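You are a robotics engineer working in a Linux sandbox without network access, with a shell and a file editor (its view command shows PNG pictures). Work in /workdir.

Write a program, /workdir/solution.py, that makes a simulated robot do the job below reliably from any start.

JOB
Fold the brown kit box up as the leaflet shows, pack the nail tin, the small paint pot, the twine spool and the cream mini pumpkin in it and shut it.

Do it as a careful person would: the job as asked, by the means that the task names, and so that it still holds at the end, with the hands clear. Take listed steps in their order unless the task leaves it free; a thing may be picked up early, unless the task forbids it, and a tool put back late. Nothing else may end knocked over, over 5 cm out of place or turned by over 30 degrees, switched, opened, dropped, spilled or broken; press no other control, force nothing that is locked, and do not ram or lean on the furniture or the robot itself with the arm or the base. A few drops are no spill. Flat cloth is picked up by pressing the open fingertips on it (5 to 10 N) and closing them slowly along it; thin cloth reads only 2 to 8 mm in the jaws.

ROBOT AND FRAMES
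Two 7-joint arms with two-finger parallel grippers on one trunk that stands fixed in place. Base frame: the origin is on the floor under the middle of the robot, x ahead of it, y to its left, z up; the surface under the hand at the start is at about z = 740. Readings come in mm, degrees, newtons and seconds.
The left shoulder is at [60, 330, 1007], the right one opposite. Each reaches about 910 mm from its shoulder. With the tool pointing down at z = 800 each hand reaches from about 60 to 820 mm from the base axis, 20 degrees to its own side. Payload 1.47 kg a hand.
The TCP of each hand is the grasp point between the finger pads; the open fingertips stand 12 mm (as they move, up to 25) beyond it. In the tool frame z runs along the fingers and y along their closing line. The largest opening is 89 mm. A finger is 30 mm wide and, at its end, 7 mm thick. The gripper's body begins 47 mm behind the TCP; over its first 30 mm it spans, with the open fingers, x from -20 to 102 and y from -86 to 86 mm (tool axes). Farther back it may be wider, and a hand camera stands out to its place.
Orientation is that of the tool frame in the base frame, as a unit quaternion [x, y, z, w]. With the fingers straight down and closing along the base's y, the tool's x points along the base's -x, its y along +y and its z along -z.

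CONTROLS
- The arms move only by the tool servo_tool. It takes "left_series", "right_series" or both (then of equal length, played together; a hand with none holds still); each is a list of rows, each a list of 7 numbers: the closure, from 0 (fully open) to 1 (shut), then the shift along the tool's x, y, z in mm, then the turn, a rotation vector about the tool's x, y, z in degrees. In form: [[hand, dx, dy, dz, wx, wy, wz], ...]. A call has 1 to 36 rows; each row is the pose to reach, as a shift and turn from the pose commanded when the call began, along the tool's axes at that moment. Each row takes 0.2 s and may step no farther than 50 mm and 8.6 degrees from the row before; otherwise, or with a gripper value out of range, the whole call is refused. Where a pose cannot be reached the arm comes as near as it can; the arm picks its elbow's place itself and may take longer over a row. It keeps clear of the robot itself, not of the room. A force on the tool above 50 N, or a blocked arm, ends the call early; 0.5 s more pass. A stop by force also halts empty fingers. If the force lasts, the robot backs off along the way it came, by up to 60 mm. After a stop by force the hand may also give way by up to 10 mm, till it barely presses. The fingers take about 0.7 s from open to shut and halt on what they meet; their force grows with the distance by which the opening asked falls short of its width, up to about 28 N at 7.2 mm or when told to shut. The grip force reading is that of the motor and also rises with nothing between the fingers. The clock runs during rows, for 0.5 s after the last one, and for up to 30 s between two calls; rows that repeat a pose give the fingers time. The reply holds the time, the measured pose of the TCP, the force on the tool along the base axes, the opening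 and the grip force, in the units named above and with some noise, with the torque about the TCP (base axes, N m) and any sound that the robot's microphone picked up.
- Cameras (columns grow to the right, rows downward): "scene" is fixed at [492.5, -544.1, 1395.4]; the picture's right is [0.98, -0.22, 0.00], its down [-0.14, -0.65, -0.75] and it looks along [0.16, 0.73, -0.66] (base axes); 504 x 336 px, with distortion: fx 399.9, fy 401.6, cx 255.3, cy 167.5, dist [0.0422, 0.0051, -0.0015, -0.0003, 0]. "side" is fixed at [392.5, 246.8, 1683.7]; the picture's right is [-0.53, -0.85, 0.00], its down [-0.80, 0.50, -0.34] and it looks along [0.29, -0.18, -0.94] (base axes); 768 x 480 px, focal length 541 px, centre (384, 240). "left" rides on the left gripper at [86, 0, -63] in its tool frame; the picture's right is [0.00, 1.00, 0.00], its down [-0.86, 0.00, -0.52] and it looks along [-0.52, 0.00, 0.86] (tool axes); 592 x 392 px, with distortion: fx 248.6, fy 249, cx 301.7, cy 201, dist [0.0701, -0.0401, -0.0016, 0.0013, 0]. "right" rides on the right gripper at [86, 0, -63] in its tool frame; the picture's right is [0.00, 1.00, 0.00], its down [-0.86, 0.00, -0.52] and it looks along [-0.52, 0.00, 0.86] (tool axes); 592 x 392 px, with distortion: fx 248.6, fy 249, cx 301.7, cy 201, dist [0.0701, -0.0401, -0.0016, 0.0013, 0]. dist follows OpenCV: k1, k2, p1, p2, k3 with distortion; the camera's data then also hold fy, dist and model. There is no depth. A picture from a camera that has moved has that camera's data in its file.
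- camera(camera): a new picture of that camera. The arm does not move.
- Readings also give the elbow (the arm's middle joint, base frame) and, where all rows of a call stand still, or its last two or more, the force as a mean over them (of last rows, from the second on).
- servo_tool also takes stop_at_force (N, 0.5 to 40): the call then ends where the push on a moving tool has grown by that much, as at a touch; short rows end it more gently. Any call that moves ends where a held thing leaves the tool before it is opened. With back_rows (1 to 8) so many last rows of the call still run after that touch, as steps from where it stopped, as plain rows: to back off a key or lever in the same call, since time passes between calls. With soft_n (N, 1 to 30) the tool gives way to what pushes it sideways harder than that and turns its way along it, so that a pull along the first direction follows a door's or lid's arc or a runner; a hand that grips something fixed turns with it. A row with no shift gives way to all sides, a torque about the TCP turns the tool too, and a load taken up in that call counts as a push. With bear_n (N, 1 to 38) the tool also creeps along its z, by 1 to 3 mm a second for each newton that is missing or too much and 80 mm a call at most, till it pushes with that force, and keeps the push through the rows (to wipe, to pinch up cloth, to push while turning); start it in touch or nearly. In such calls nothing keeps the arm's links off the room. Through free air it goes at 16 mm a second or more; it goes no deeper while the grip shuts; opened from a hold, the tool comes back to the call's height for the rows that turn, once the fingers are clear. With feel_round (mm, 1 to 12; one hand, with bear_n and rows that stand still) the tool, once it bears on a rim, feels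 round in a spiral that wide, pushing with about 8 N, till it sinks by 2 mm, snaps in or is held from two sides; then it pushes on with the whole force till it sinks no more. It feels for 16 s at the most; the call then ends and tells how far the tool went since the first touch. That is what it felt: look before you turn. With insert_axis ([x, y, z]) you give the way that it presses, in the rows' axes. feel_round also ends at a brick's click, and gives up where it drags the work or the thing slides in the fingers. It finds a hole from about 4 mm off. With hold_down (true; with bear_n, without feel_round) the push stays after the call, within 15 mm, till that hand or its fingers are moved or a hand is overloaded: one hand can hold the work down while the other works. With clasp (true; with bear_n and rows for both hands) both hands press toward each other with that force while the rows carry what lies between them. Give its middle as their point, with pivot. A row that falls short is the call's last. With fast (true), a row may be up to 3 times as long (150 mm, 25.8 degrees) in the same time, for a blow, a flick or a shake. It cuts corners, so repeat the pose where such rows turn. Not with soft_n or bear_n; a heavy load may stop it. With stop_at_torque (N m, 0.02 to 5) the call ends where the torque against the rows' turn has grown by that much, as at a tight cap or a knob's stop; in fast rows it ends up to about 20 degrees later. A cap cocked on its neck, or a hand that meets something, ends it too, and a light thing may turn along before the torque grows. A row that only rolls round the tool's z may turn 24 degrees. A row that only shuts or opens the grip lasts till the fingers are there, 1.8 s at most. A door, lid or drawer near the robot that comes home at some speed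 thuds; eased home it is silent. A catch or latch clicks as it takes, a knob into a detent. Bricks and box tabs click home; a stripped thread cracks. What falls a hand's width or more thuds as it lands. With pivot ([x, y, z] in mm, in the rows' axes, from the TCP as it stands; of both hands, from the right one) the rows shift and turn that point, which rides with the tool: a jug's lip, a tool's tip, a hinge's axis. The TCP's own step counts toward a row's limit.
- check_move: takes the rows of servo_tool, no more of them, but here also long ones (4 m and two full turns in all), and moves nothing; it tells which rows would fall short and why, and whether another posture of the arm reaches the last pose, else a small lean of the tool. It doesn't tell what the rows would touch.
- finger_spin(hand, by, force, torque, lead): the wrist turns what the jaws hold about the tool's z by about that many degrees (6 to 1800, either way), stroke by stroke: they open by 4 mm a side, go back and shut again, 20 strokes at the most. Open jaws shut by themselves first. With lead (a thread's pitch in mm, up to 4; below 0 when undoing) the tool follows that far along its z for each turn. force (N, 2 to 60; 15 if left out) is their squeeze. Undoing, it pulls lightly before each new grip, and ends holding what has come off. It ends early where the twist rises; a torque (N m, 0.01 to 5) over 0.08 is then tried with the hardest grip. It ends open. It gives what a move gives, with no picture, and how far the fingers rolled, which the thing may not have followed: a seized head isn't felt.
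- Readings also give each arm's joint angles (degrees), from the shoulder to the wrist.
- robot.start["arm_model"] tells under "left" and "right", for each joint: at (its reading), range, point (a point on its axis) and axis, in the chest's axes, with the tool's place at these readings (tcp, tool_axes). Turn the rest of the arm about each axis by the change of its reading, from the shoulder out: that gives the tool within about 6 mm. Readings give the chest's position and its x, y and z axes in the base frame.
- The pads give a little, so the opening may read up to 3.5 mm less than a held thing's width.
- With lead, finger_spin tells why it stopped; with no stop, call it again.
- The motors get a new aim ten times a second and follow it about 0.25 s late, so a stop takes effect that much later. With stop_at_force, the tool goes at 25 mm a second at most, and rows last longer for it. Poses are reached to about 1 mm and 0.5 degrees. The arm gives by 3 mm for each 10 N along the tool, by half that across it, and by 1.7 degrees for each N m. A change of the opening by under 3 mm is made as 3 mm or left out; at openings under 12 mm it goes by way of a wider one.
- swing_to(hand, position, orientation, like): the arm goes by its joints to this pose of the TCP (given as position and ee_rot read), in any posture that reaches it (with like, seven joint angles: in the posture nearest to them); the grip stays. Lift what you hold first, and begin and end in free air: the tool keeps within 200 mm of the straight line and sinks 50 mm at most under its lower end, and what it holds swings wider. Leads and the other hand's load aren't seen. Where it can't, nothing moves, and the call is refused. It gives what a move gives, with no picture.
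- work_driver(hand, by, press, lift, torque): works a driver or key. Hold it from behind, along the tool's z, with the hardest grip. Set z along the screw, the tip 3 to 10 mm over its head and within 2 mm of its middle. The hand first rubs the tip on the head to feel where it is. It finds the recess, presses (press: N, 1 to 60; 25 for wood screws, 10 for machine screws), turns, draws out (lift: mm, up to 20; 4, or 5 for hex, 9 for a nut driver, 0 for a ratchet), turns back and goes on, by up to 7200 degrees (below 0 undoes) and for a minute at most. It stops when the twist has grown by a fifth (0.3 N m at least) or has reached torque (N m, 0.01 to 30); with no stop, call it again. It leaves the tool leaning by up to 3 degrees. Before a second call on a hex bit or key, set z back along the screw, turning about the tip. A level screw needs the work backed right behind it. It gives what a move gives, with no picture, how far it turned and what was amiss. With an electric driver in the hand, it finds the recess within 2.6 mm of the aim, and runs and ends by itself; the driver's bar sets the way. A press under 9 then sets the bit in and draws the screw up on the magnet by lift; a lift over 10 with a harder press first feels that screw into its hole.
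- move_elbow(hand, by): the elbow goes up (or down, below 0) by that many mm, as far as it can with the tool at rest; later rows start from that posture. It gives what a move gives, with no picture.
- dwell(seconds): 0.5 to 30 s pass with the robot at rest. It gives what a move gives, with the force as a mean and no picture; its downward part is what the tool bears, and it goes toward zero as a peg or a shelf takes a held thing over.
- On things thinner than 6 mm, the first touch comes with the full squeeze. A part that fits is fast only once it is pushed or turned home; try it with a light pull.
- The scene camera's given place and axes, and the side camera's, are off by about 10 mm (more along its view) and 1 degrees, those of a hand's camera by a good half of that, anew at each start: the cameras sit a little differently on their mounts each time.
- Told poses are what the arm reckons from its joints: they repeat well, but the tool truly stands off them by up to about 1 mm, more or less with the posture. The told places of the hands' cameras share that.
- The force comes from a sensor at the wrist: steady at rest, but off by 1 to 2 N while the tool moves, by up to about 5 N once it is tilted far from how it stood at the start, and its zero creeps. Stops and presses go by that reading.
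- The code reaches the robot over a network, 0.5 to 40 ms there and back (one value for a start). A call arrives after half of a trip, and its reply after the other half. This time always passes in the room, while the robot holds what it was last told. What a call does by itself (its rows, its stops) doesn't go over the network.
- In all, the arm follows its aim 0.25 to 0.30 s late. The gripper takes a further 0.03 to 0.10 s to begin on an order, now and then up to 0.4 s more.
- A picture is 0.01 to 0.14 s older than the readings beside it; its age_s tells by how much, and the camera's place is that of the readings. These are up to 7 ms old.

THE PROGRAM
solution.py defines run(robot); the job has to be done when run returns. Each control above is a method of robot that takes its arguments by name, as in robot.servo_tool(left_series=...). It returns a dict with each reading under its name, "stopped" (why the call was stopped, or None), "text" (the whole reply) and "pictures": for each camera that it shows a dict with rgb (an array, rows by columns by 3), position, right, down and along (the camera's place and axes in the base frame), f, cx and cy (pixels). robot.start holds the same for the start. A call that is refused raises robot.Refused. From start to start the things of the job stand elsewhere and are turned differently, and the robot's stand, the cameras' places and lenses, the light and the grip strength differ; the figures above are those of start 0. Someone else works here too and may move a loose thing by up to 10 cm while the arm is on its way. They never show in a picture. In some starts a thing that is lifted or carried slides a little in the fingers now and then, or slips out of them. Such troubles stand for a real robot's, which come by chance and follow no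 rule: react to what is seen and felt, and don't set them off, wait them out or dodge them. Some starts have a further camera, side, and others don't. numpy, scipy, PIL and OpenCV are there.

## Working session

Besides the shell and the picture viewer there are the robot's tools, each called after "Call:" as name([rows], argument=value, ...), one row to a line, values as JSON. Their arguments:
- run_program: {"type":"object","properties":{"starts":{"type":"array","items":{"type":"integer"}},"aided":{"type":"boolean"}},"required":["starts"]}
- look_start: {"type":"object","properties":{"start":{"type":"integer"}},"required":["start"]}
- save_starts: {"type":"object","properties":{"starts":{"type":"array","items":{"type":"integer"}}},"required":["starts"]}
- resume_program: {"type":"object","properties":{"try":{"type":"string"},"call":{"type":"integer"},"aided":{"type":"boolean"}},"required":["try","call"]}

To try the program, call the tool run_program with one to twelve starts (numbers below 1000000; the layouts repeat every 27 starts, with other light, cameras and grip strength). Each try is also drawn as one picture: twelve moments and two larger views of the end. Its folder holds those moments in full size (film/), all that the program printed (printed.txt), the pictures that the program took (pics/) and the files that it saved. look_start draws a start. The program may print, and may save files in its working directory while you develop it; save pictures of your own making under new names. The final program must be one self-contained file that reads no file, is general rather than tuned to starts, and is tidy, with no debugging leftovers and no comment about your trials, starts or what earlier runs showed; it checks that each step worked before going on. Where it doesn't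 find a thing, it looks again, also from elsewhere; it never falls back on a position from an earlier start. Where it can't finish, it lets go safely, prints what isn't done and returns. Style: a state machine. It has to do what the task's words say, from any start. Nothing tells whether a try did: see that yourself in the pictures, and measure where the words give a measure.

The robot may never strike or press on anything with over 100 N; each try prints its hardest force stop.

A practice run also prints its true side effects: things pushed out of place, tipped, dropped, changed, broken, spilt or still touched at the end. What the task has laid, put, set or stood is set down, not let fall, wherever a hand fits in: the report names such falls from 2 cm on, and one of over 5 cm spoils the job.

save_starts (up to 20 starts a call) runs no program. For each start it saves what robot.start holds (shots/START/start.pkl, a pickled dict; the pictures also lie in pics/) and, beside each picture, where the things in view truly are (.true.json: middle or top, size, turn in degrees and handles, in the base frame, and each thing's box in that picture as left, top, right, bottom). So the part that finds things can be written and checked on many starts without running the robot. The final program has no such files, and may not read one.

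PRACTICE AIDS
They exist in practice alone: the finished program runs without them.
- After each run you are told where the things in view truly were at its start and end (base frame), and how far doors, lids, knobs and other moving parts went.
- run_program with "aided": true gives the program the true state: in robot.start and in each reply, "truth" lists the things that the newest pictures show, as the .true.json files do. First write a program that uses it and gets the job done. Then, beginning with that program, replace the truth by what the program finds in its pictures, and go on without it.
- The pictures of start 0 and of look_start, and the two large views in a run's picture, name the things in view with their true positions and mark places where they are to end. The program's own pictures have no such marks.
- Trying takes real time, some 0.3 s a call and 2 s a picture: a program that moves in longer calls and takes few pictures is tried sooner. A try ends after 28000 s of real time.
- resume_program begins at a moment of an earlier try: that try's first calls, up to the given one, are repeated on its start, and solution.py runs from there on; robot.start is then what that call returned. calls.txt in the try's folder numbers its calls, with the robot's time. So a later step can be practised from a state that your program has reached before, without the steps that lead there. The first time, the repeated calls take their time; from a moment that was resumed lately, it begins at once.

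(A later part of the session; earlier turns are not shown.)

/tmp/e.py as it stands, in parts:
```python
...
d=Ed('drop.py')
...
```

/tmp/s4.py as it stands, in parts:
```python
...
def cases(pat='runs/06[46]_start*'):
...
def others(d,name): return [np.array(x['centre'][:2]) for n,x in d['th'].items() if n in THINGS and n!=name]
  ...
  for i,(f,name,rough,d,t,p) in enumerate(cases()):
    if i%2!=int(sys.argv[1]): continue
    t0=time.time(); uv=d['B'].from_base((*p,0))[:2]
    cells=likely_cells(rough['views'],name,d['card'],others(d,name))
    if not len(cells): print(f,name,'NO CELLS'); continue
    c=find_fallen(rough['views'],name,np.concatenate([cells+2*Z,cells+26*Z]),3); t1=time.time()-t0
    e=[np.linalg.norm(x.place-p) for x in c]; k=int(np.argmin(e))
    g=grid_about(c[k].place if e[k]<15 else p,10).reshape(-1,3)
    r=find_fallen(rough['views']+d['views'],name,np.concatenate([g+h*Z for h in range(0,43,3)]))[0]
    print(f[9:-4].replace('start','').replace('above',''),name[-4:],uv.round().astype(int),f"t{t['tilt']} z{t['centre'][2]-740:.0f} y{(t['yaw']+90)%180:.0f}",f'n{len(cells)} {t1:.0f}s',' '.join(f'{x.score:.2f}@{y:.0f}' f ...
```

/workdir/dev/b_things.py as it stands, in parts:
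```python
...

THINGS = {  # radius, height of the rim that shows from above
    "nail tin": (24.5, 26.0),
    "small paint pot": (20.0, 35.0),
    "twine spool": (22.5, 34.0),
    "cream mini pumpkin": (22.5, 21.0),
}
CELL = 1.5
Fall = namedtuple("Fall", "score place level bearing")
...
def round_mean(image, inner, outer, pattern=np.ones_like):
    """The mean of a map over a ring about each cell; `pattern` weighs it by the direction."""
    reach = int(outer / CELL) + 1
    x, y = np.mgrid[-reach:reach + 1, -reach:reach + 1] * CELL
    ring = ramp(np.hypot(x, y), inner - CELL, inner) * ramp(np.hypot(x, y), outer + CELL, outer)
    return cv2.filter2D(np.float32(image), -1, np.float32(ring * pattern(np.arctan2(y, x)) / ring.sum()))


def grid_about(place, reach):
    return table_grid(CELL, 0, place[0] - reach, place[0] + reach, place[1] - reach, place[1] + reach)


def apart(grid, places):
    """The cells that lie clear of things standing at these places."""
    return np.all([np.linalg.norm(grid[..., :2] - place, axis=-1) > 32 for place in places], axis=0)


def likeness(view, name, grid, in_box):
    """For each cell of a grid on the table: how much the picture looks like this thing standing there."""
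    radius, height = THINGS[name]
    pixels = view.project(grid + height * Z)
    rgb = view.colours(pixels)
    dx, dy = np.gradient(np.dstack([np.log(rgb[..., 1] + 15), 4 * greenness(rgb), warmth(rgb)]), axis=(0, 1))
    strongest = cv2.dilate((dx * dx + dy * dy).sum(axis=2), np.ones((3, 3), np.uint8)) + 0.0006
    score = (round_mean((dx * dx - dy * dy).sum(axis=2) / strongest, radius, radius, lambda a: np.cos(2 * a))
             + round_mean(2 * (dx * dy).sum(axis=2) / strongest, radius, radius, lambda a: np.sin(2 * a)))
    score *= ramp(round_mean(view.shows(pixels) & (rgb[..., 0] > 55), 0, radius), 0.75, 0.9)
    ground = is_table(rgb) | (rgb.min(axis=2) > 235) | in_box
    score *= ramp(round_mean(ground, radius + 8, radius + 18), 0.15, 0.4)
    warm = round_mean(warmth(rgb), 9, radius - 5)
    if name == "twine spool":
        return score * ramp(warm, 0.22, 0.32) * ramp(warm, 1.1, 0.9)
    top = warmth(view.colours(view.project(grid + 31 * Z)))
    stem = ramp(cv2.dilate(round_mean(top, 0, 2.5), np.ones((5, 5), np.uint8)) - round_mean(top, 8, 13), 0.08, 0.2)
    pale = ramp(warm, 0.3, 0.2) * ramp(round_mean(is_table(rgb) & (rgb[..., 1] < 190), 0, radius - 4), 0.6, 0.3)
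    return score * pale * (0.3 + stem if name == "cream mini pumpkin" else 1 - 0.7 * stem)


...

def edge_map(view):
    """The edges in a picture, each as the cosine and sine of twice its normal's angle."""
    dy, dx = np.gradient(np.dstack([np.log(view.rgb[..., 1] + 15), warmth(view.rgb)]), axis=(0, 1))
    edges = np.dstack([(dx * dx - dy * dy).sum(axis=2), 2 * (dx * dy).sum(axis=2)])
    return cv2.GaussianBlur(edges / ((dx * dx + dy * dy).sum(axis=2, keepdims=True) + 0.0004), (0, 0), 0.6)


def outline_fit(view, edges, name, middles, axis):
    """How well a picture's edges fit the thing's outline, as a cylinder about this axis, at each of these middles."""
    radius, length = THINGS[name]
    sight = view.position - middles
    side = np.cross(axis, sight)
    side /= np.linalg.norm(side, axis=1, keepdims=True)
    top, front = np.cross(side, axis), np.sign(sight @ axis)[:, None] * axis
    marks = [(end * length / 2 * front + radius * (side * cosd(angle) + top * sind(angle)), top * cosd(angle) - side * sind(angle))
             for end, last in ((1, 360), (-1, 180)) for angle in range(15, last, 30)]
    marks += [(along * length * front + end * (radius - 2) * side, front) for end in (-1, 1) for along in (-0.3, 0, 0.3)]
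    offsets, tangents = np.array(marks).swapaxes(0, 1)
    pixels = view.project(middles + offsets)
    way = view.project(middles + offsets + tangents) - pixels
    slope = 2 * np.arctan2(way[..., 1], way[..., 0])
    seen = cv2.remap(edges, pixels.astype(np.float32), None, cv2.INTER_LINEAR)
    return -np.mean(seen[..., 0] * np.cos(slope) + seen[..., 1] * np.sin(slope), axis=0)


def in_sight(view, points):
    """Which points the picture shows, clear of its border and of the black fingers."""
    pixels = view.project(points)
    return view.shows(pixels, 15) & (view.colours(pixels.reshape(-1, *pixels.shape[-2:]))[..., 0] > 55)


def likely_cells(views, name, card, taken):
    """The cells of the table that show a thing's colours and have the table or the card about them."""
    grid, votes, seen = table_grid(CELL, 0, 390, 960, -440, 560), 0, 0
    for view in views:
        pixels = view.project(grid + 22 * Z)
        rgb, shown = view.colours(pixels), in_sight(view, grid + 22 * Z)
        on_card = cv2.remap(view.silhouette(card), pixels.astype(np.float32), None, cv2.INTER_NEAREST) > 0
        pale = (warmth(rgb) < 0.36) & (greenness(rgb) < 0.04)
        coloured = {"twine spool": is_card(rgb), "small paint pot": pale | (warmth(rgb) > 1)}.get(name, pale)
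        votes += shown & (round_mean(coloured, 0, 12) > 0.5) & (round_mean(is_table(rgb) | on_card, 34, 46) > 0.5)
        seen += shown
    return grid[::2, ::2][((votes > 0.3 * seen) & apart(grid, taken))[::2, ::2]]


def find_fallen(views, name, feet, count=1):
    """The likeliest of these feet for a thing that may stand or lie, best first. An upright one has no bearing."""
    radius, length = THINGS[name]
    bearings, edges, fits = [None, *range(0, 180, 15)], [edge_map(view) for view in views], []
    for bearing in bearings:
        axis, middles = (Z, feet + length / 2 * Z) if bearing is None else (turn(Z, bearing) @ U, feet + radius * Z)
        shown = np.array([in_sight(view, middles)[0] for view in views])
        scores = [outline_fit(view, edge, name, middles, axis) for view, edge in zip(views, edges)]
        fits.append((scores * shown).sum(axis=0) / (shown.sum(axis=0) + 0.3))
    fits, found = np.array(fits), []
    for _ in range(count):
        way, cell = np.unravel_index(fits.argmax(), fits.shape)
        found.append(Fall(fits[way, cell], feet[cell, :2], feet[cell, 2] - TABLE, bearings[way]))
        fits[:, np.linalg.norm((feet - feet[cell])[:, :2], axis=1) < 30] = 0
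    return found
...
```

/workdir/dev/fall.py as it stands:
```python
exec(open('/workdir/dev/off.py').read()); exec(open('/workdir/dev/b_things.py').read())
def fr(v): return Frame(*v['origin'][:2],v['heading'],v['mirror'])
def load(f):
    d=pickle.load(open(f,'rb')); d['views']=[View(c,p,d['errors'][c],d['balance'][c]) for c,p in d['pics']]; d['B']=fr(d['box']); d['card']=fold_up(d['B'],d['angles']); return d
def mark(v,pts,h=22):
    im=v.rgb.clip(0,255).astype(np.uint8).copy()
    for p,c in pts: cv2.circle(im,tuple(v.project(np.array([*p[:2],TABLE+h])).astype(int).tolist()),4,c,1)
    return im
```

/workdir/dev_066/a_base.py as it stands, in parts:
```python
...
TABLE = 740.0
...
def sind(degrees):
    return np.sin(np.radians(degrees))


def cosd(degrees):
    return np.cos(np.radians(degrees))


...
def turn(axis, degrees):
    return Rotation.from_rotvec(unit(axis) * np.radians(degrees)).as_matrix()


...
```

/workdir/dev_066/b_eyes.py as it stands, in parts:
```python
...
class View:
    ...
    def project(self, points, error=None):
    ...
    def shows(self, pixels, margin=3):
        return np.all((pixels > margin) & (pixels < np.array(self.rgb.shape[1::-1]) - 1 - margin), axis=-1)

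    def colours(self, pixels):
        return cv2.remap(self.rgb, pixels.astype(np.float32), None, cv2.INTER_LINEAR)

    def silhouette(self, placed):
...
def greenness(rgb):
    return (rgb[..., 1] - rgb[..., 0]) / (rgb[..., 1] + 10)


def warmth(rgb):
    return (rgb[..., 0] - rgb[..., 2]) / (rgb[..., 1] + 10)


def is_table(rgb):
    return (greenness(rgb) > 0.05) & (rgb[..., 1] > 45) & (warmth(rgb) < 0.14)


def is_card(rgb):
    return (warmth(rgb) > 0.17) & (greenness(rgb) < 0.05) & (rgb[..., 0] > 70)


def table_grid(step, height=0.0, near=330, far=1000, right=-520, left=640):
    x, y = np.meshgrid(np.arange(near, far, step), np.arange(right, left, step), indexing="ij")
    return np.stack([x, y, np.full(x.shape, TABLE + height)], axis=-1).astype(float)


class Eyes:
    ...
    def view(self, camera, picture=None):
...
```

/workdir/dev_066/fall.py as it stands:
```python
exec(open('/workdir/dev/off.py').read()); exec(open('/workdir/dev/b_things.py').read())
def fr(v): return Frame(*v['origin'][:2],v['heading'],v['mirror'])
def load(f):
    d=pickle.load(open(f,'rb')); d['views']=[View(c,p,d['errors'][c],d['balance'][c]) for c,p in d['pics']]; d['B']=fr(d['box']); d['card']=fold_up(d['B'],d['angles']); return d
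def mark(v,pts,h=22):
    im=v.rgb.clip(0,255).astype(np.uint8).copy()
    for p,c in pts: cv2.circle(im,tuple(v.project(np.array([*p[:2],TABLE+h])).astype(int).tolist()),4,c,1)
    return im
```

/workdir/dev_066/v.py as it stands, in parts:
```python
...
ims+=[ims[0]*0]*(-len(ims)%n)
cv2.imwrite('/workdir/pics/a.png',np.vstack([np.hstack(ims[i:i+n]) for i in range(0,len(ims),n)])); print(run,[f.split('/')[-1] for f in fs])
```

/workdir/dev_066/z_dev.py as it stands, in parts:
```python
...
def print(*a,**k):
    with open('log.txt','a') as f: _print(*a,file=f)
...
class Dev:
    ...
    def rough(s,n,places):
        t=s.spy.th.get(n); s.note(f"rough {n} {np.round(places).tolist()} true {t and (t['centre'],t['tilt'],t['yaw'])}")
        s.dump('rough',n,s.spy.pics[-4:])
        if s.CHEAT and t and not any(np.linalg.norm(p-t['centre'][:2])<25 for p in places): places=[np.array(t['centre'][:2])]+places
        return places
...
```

```bash
cd /workdir; python3 - <<'E'
s=open('dev/b_things.py').read()
s=s.replace('''THINGS = {  # radius, height of the rim that shows from above
    "nail tin": (24.5, 26.0),
    "small paint pot": (20.0, 35.0),
    "twine spool": (22.5, 34.0),
    "cream mini pumpkin": (22.5, 21.0),
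}
''','''Size = namedtuple("Size", "radius height rim")  # rim: the height of the outline that shows from above
THINGS = {
    "nail tin": Size(24.5, 26.0, 26.0),
    "small paint pot": Size(20.0, 35.0, 35.0),
    "twine spool": Size(22.5, 34.0, 34.0),
    "cream mini pumpkin": Size(22.5, 33.0, 21.0),
}
''')
s=s.replace('''    radius, height = THINGS[name]
    pixels = view.project(grid + height * Z)
''','''    radius, _, rim = THINGS[name]
    pixels = view.project(grid + rim * Z)
''')
a=s.index('def outline_fit'); b=s.index('def in_sight')
s=s[:a]+'''def contour(name, axis, sight):
    """Points about a thing's middle that make its outline when seen along these lines, and the outline's way at each."""
    radius, half = THINGS[name].radius, THINGS[name].height / 2
    side = np.cross(axis, sight + 1e-6)
    side /= np.linalg.norm(side, axis=1, keepdims=True)
    top, facing = np.cross(side, axis), (sight @ axis)[:, None]

    def ellipse(middle, other, last):
        return [(middle + radius * side * cosd(angle) + other * sind(angle), other / radius * cosd(angle) - side * sind(angle))
                for angle in range(15, last, 30)]

    if name == "cream mini pumpkin":
        steep = np.arctan2(facing / half, np.sum(sight * top, axis=1, keepdims=True) / radius)
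        return ellipse(0, half * np.cos(steep) * axis - radius * np.sin(steep) * top, 360)
    front = np.sign(facing) * axis
    return (ellipse(half * front, radius * top, 360) + ellipse(-half * front, radius * top, 180)
            + [(part * half * front + end * (radius - 2) * side, front) for end in (-1, 1) for part in (-0.6, 0, 0.6)])


def outline_fit(view, edges, name, middles, axis):
    """How well a picture's edges fit the thing's outline, about this axis, at each of these middles."""
    offsets, tangents = np.array(contour(name, axis, view.position - middles)).swapaxes(0, 1)
    pixels = view.project(middles + offsets)
    way = view.project(middles + offsets + tangents) - pixels
    slope = 2 * np.arctan2(way[..., 1], way[..., 0])
    seen = cv2.remap(edges, pixels.astype(np.float32), None, cv2.INTER_LINEAR)
    return -np.mean(seen[..., 0] * np.cos(slope) + seen[..., 1] * np.sin(slope), axis=0)


'''+s[b:]
s=s.replace('''def likely_cells(views, name, card, taken):
    """The cells of the table that show a thing's colours and have the table or the card about them."""
    grid, votes, seen = table_grid(CELL, 0, 390, 960, -440, 560), 0, 0
''','''def likely_cells(views, name, grid, card, taken):
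    """Every other cell of those that show a thing's colours and have the table or the card about them."""
    votes, seen = 0, 0
''')
s=s.replace('''    radius, length = THINGS[name]
    bearings,''','''    radius, height, _ = THINGS[name]
    bearings,''').replace("(Z, feet + length / 2 * Z)","(Z, feet + height / 2 * Z)").replace("(shown.sum(axis=0) + 0.3)","(shown.sum(axis=0) + 0.5)")
open('dev/b_things.py','w').write(s)
s=open('/tmp/s4.py').read()
s=s.replace("likely_cells(rough['views'],name,d['card']","likely_cells(rough['views'],name,grid_about(d['dropped'][name],240),d['card']").replace("if i%2!=int(sys.argv[1]): continue","if i%2!=int(sys.argv[1]) or (len(sys.argv)>2 and sys.argv[2] not in name): continue")
open('/tmp/s4.py','w').write(s)
E
(OMP_NUM_THREADS=1 python3 /tmp/s4.py 0 > /tmp/o0 2>&1 & OMP_NUM_THREADS=1 python3 /tmp/s4.py 1 > /tmp/o1 2>&1; wait); cat /tmp/o0 /tmp/o1 | sort -k2,2 -k1,1 | awk '/pkin/ || !/ [0-9]+s 0\.[0-9]+@[0-3] 0\.[23][0-9]@[0-9]+ /'
```

```text
55/21  pot [124 -30] t0 z18 y16 n6487 4s 0.29@78 0.28@270 0.28@46 | 0.58 e0.7 L0 bNone
59/27  pot [264 130] t0 z18 y103 n4112 2s 0.31@222 0.30@205 0.27@244 | 0.56 e1.1 L0 bNone
30/37  tin [189 197] t0 z13 y66 n4687 3s 0.53@4 0.28@297 0.28@192 | 0.57 e1.8 L0 bNone
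55/27  tin [61  3] t0 z16 y98 n5793 4s 0.31@25 0.30@195 0.26@73 | 0.52 e1.1 L3 bNone
59/35  tin [145 -41] t0 z13 y38 n4384 2s 0.27@74 0.26@173 0.26@280 | 0.52 e0.7 L0 bNone
30/49 pkin [18  7] t0 z21 y179 n4791 1s 0.38@5 0.29@76 0.28@121 | 0.51 e0.3 L6 bNone
31/21 pkin [-6 19] t69 z26 y57 n5939 2s 0.48@7 0.28@132 0.27@223 | 0.53 e5.8 L6 b60
31/32 pkin [-40  35] t69 z26 y0 n5590 2s 0.42@6 0.37@92 0.30@83 | 0.57 e6.3 L6 b0
32/24 pkin [ 1 32] t0 z21 y7 n6669 2s 0.48@5 0.29@210 0.28@142 | 0.62 e1.5 L6 bNone
36/47 pkin [55 35] t0 z21 y156 n5033 2s 0.56@2 0.29@81 0.26@217 | 0.59 e1.4 L0 b105
37/24 pkin [-60 -23] t147 z20 y4 n6069 2s 0.54@8 0.30@256 0.30@162 | 0.63 e1.2 L9 bNone
38/33 pkin [40 -3] t69 z26 y25 n5239 2s 0.45@5 0.28@267 0.27@229 | 0.58 e3.8 L6 b15
54/21 pkin [-17  -4] t0 z21 y84 n5599 2s 0.52@5 0.35@34 0.27@164 | 0.63 e1.6 L9 bNone
55/56 pkin [ 240 -150] t0 z18 y104 n5417 1s 0.25@305 0.25@268 0.24@382 | 0.71 e0.7 L3 bNone
55/66 pkin [36 29] t0 z21 y17 n5286 1s 0.55@1 0.32@48 0.26@95 | 0.63 e0.3 L3 bNone
56/35 pkin [ 6 31] t69 z26 y47 n5898 2s 0.42@2 0.30@73 0.28@31 | 0.53 e4.8 L3 b45
58/21 pkin [126  65] t147 z17 y74 n5482 2s 0.57@3 0.25@57 0.25@134 | 0.65 e2.9 L3 bNone
59/21 pkin [338 -34] t147 z17 y127 n7209 2s 0.45@6 0.35@500 0.30@441 | 0.68 e0.9 L6 bNone
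60/22 pkin [-2 59] t147 z20 y5 n5886 2s 0.48@2 0.30@184 0.26@64 | 0.63 e0.7 L9 bNone
61/39 pkin [175 -70] t0 z18 y113 n4634 1s 0.64@2 0.30@261 0.29@229 | 0.68 e1.7 L0 bNone
63/39 pkin [118 -63] t90 z22 y179 n4563 1s 0.55@3 0.24@196 0.24@182 | 0.64 e4.4 L3 b165
30/47 pool [62 19] t0 z20 y109 n6328 4s 0.31@20 0.31@89 0.30@149 | 0.35 e0.7 L3 bNone
33/24 pool [64 50] t90 z26 y172 n8546 6s 0.35@19 0.32@139 0.29@56 | 0.37 e7.4 L12 b165
36/39 pool [ 33 176] t89 z29 y105 n8151 5s 0.44@8 0.26@176 0.26@58 | 0.59 e1.4 L6 b105
37/48 pool [  6 -30] t91 z60 y159 n6640 4s 0.34@68 0.32@104 0.32@82 | 0.50 e1.1 L39 b150
59/43 pool [-6 63] t90 z25 y54 n8215 5s 0.41@10 0.30@89 0.28@52 | 0.37 e1.2 L0 b60
60/38 pool [271  -7] t0 z17 y79 n5589 3s 0.26@208 0.25@338 0.24@337 | 0.06 e10.8 L3 b30
```

```bash
cd /workdir; cat > /tmp/s5.py <<'E'
__name__='x'; exec(open('/tmp/s4.py').read())
ims=[]
for f,name,rough,d,t,p in cases():
    k=f[9:-4].replace('start','').replace('above','')
    if k not in ('55/21','59/27','55/27','59/35','55/56','30/47','37/48','33/24'): continue
    cells=likely_cells(rough['views'],name,grid_about(d['dropped'][name],240),d['card'],others(d,name))
    g=grid_about(p,3).reshape(-1,3)+max(t['centre'][2]-740-20,0)*Z*(t['centre'][2]>780)+2*Z
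    print(k,name,'cell',np.linalg.norm(cells[:,:2]-p,axis=1).min().round(1),[round(find_fallen([v],name,g)[0].score*1.5,2) for v in rough['views']], rough['th'][name]['centre'],t['centre'])
    G=table_grid(1.2,22,p[0]-54,p[0]+54,p[1]-54,p[1]+54)
    ims.append(np.hstack([v.colours(v.project(G)).clip(0,255).astype(np.uint8)[:90,:90] for v in rough['views']+d['views']]))
cv2.imwrite('pics/a.png',np.vstack([np.hstack(ims[i:i+2]) for i in range(0,8,2)])[...,::-1])
E
python3 /tmp/s5.py
```

```text
55/21 small paint pot cell 6.6 [np.float64(0.7), np.float64(0.6), np.float64(0.75), np.float64(0.69)] [636.0, -82.0, 758.0] [636.0, -82.0, 758.0]
55/27 nail tin cell 17.6 [np.float64(0.68), np.float64(0.62), np.float64(0.72), np.float64(0.44)] [572.0, -53.0, 756.0] [572.0, -53.0, 756.0]
55/56 cream mini pumpkin cell 111.1 [np.float64(0.0), np.float64(0.85), np.float64(0.76), np.float64(0.76)] [758.0, -197.0, 758.0] [758.0, -197.0, 758.0]
59/27 small paint pot cell 8.2 [np.float64(0.0), np.float64(0.0), np.float64(0.76), np.float64(0.76)] [774.0, -64.0, 758.0] [774.0, -64.0, 758.0]
59/35 nail tin cell 64.2 [np.float64(0.44), np.float64(0.3), np.float64(0.78), np.float64(0.63)] [656.0, 108.0, 753.0] [656.0, 108.0, 753.0]
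30/47 twine spool cell 2.0 [np.float64(0.47), np.float64(0.63), np.float64(0.31), np.float64(0.18)] [572.0, -47.0, 760.0] [572.0, -47.0, 760.0]
33/24 twine spool cell 1.2 [np.float64(0.52), np.float64(0.36), np.float64(0.0), np.float64(0.38)] [573.0, 15.0, 766.0] [573.0, 15.0, 766.0]
37/48 twine spool cell 19.7 [np.float64(0.47), np.float64(0.64), np.float64(0.0), np.float64(0.7)] [546.0, 44.0, 800.0] [546.0, 44.0, 800.0]
```

View /workdir/pics/a.png

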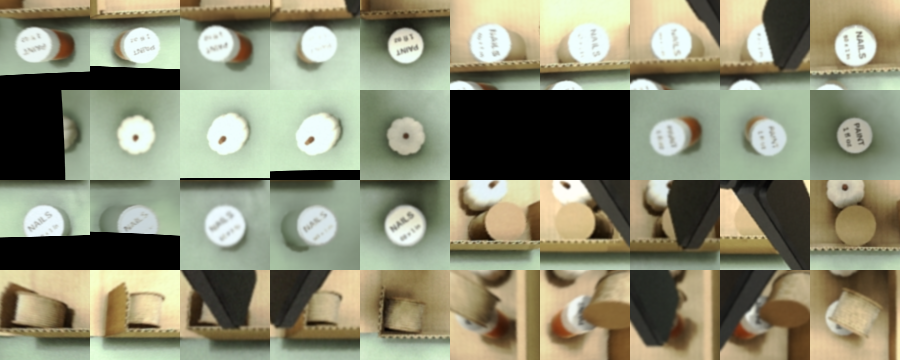

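```bash
cd /workdir; python3 - <<'E'
s=open('dev/b_things.py').read()
a=s.index('def edge_map'); b=s.index('def contour')
s=s[:a]+'''def edge_map(view):
    """For each pixel: the cosine and sine of twice its edge's angle, and 1 unless a black finger hides it."""
    dy, dx = np.gradient(np.dstack([np.log(view.rgb[..., 1] + 15), warmth(view.rgb)]), axis=(0, 1))
    edges = np.dstack([(dx * dx - dy * dy).sum(axis=2), 2 * (dx * dy).sum(axis=2)])
    edges = cv2.GaussianBlur(edges / ((dx * dx + dy * dy).sum(axis=2, keepdims=True) + 0.0004), (0, 0), 0.6)
    hidden = (view.rgb[..., 0] < 70) & (warmth(view.rgb) < 0.25)
    shown = 1 - cv2.dilate(np.float32(hidden), np.ones((7, 7), np.uint8))
    return np.dstack([edges * shown[..., None], shown])


'''+s[b:]
a=s.index('def outline_fit')
s=s[:a]+'''def outline_fit(view, edges, name, middles, axis):
    """For a thing about this axis at each of these middles: how well the edges fit its outline, and how much of it shows."""
    offsets, tangents = np.array(contour(name, axis, view.position - middles)).swapaxes(0, 1)
    pixels = view.project(middles + offsets)
    way = view.project(middles + offsets + tangents) - pixels
    slope = 2 * np.arctan2(way[..., 1], way[..., 0])
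    seen = cv2.remap(edges, pixels.astype(np.float32), None, cv2.INTER_LINEAR)
    return -np.mean(seen[..., 0] * np.cos(slope) + seen[..., 1] * np.sin(slope), axis=0), seen[..., 2].mean(axis=0)


def likely_cells(views, name, grid, card):
    """Every other cell of those that show a thing's colours and have the table or the card about them."""
    votes, seen = 0, 0
    for view in views:
        pixels = view.project(grid + 22 * Z)
        rgb = view.colours(pixels)
        on_card = cv2.remap(view.silhouette(card), pixels.astype(np.float32), None, cv2.INTER_NEAREST) > 0
        pale = (warmth(rgb) < 0.36) & ((greenness(rgb) < 0.04) | (rgb.min(axis=2) > 205))
        coloured = {"twine spool": is_card(rgb), "small paint pot": pale | (warmth(rgb) > 1)}.get(name, pale)
        shown = rgb[..., 0] > 55
        votes += shown & (round_mean(coloured, 0, 12) > 0.4) & (round_mean(is_table(rgb) | on_card, 34, 46) > 0.45)
        seen += shown
    return grid[::2, ::2][(votes > 0.3 * seen)[::2, ::2]]


def find_fallen(views, name, cells, levels, taken, count=1):
    """The likeliest ways in which a thing stands or lies over these cells, best first. Upright, it has no bearing."""
    radius, height, _ = THINGS[name]
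    feet = np.concatenate([cells[apart(cells, taken) | np.full(len(cells), level > 20)] + level * Z for level in levels])
    if not len(feet):
        return []
    bearings, edges, fits = [None, *range(0, 180, 15)], [edge_map(view) for view in views], []
    for bearing in bearings:
        axis, middles = (Z, feet + height / 2 * Z) if bearing is None else (turn(Z, bearing) @ U, feet + radius * Z)
        fit, shown = np.sum([outline_fit(view, edge, name, middles, axis) for view, edge in zip(views, edges)], axis=0)
        fits.append(fit / (shown + 0.5))
    fits, found = np.array(fits), []
    for _ in range(count):
        way, cell = np.unravel_index(fits.argmax(), fits.shape)
        found.append(Fall(fits[way, cell], feet[cell, :2], feet[cell, 2] - TABLE, bearings[way]))
        fits[:, np.linalg.norm((feet - feet[cell])[:, :2], axis=1) < 30] = 0
    return found
DBG={}  #dev
'''
open('dev/b_things.py','w').write(s)
s=open('/tmp/s4.py').read()
s=s.replace(",d['card'],others(d,name))",",d['card'])").replace("np.concatenate([cells+2*Z,cells+26*Z]),3)","cells,(3,32),others(d,name),3)").replace("np.concatenate([g+h*Z for h in range(0,43,3)]))","g,range(0,43,3),others(d,name))")
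open('/tmp/s4.py','w').write(s)
E
(OMP_NUM_THREADS=1 python3 /tmp/s4.py 0 > /tmp/o0 2>&1 & OMP_NUM_THREADS=1 python3 /tmp/s4.py 1 > /tmp/o1 2>&1; wait); cat /tmp/o0 /tmp/o1 | wc -l; cat /tmp/o0 /tmp/o1 | sort -k2,2 -k1,1 | awk '!/ [0-9]+s 0\.[4-9][0-9]+@[0-7] 0\.[23][0-9]@[0-9]+ .*\| 0\.[5-9]/'
```

```text
61
54/76  pot [167   9] t0 z18 y172 n6293 3s 0.50@1 0.28@88 0.25@83 | 0.48 e1.5 L0 bNone
58/35  pot [133  -6] t0 z18 y144 n7031 4s 0.52@1 0.40@212 0.25@59 | 0.58 e1.8 L0 bNone
59/27  pot [264 130] t0 z18 y103 n6250 3s 0.51@302 0.49@1 0.29@209 | 0.55 e1.2 L0 bNone
61/29  pot [17 38] t0 z21 y179 n7092 4s 0.43@1 0.31@128 0.28@115 | 0.47 e0.8 L3 bNone
54/45  tin [ 223 -155] t0 z13 y178 n4060 2s 0.53@1 0.24@274 0.22@290 | 0.47 e1.4 L0 bNone
55/56 pkin [ 240 -150] t0 z18 y104 n9109 2s 0.62@2 0.52@317 0.39@215 | 0.69 e0.6 L0 bNone
55/66 pkin [36 29] t0 z21 y17 n9327 2s 0.62@1 0.52@55 0.44@78 | 0.70 e0.3 L3 bNone
58/21 pkin [126  65] t147 z17 y74 n7973 2s 0.53@0 0.50@270 0.31@312 | 0.60 e2.9 L3 bNone
59/21 pkin [338 -34] t147 z17 y127 n9289 2s 0.52@1 0.52@154 0.29@190 | 0.67 e0.9 L6 bNone
61/39 pkin [175 -70] t0 z18 y113 n6470 2s 0.62@2 0.42@77 0.38@231 | 0.67 e1.7 L0 bNone
30/24 pool [33  6] t0 z20 y124 n7963 4s 0.47@1 0.27@56 0.26@115 | 0.45 e1.7 L3 bNone
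30/47 pool [62 19] t0 z20 y109 n7359 4s 0.37@2 0.36@162 0.28@89 | 0.42 e0.6 L3 bNone
32/44 pool [-8  7] t90 z26 y37 n8086 4s 0.39@1 0.28@76 0.26@86 | 0.39 e0.8 L3 b45
33/24 pool [64 50] t90 z26 y172 n9152 5s 0.34@16 0.28@15 0.24@187 | 0.36 e9.8 L12 b165
33/28 pool [ 58 -52] t90 z25 y109 n11141 6s 0.47@2 0.33@390 0.29@133 | 0.43 e2.1 L3 b105
37/48 pool [  6 -30] t91 z60 y159 n7429 4s 0.40@264 0.38@5 0.28@56 | 0.52 e1.1 L39 b150
55/39 pool [109  19] t90 z23 y172 n8804 5s 0.41@4 0.32@209 0.31@301 | 0.44 e3.8 L6 b0
59/43 pool [-6 63] t90 z25 y54 n9044 5s 0.36@48 0.33@2 0.29@86 | 0.35 e1.2 L0 b60
59/49 pool [-8 65] t90 z25 y55 n9003 4s 0.41@1 0.31@106 0.28@57 | 0.43 e1.1 L3 b60
60/38 pool [271  -7] t0 z17 y79 n6316 3s 0.31@131 0.27@181 0.26@291 | 0.05 e11.4 L24 b30
```

```bash
cd /workdir; ls dev dev_066; wc -l dev/*.py; cat dev/mk.sh dev/final.sh
```

```text
dev:
a_base.py
b_eyes.py
b_things.py
c_job.py
drop.py
ds.py
ed.py
fall.py
fallback_065.py
final.sh
kin.py
lg.sh
lib0.py
mk.sh
off.py
old_c_job.txt
old_c_job2.txt
state.py
tools.py
v.py
z_dev.py

dev_066:
a_base.py
b_eyes.py
b_things.py
c_job.py
drop.py
ds.py
ed.py
fall.py
fallback_065.py
kin.py
lib0.py
off.py
state.py
tools.py
v.py
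z_dev.py
   248 dev/a_base.py
   292 dev/b_eyes.py
   149 dev/b_things.py
   900 dev/c_job.py
    24 dev/drop.py
     6 dev/ds.py
     9 dev/ed.py
     8 dev/fall.py
  1509 dev/fallback_065.py
    23 dev/kin.py
   113 dev/lib0.py
    23 dev/off.py
     8 dev/state.py
    19 dev/tools.py
     8 dev/v.py
   120 dev/z_dev.py
  3459 total
#!/bin/bash
# usage: dev/mk.sh < test run
cd /workdir; cat dev/a_base.py $(ls dev/b_*.py 2>/dev/null) dev/c_job.py dev/z_dev.py > solution.py; cat >> solution.py; python3 -c "import ast;ast.parse(open('/workdir/solution.py').read())"
#!/bin/bash
cd /workdir; cat dev/a_base.py dev/b_eyes.py dev/b_things.py dev/c_job.py | grep -v '#dev$' > ${1:-solution.py}; python3 -m py_compile ${1:-solution.py}
```

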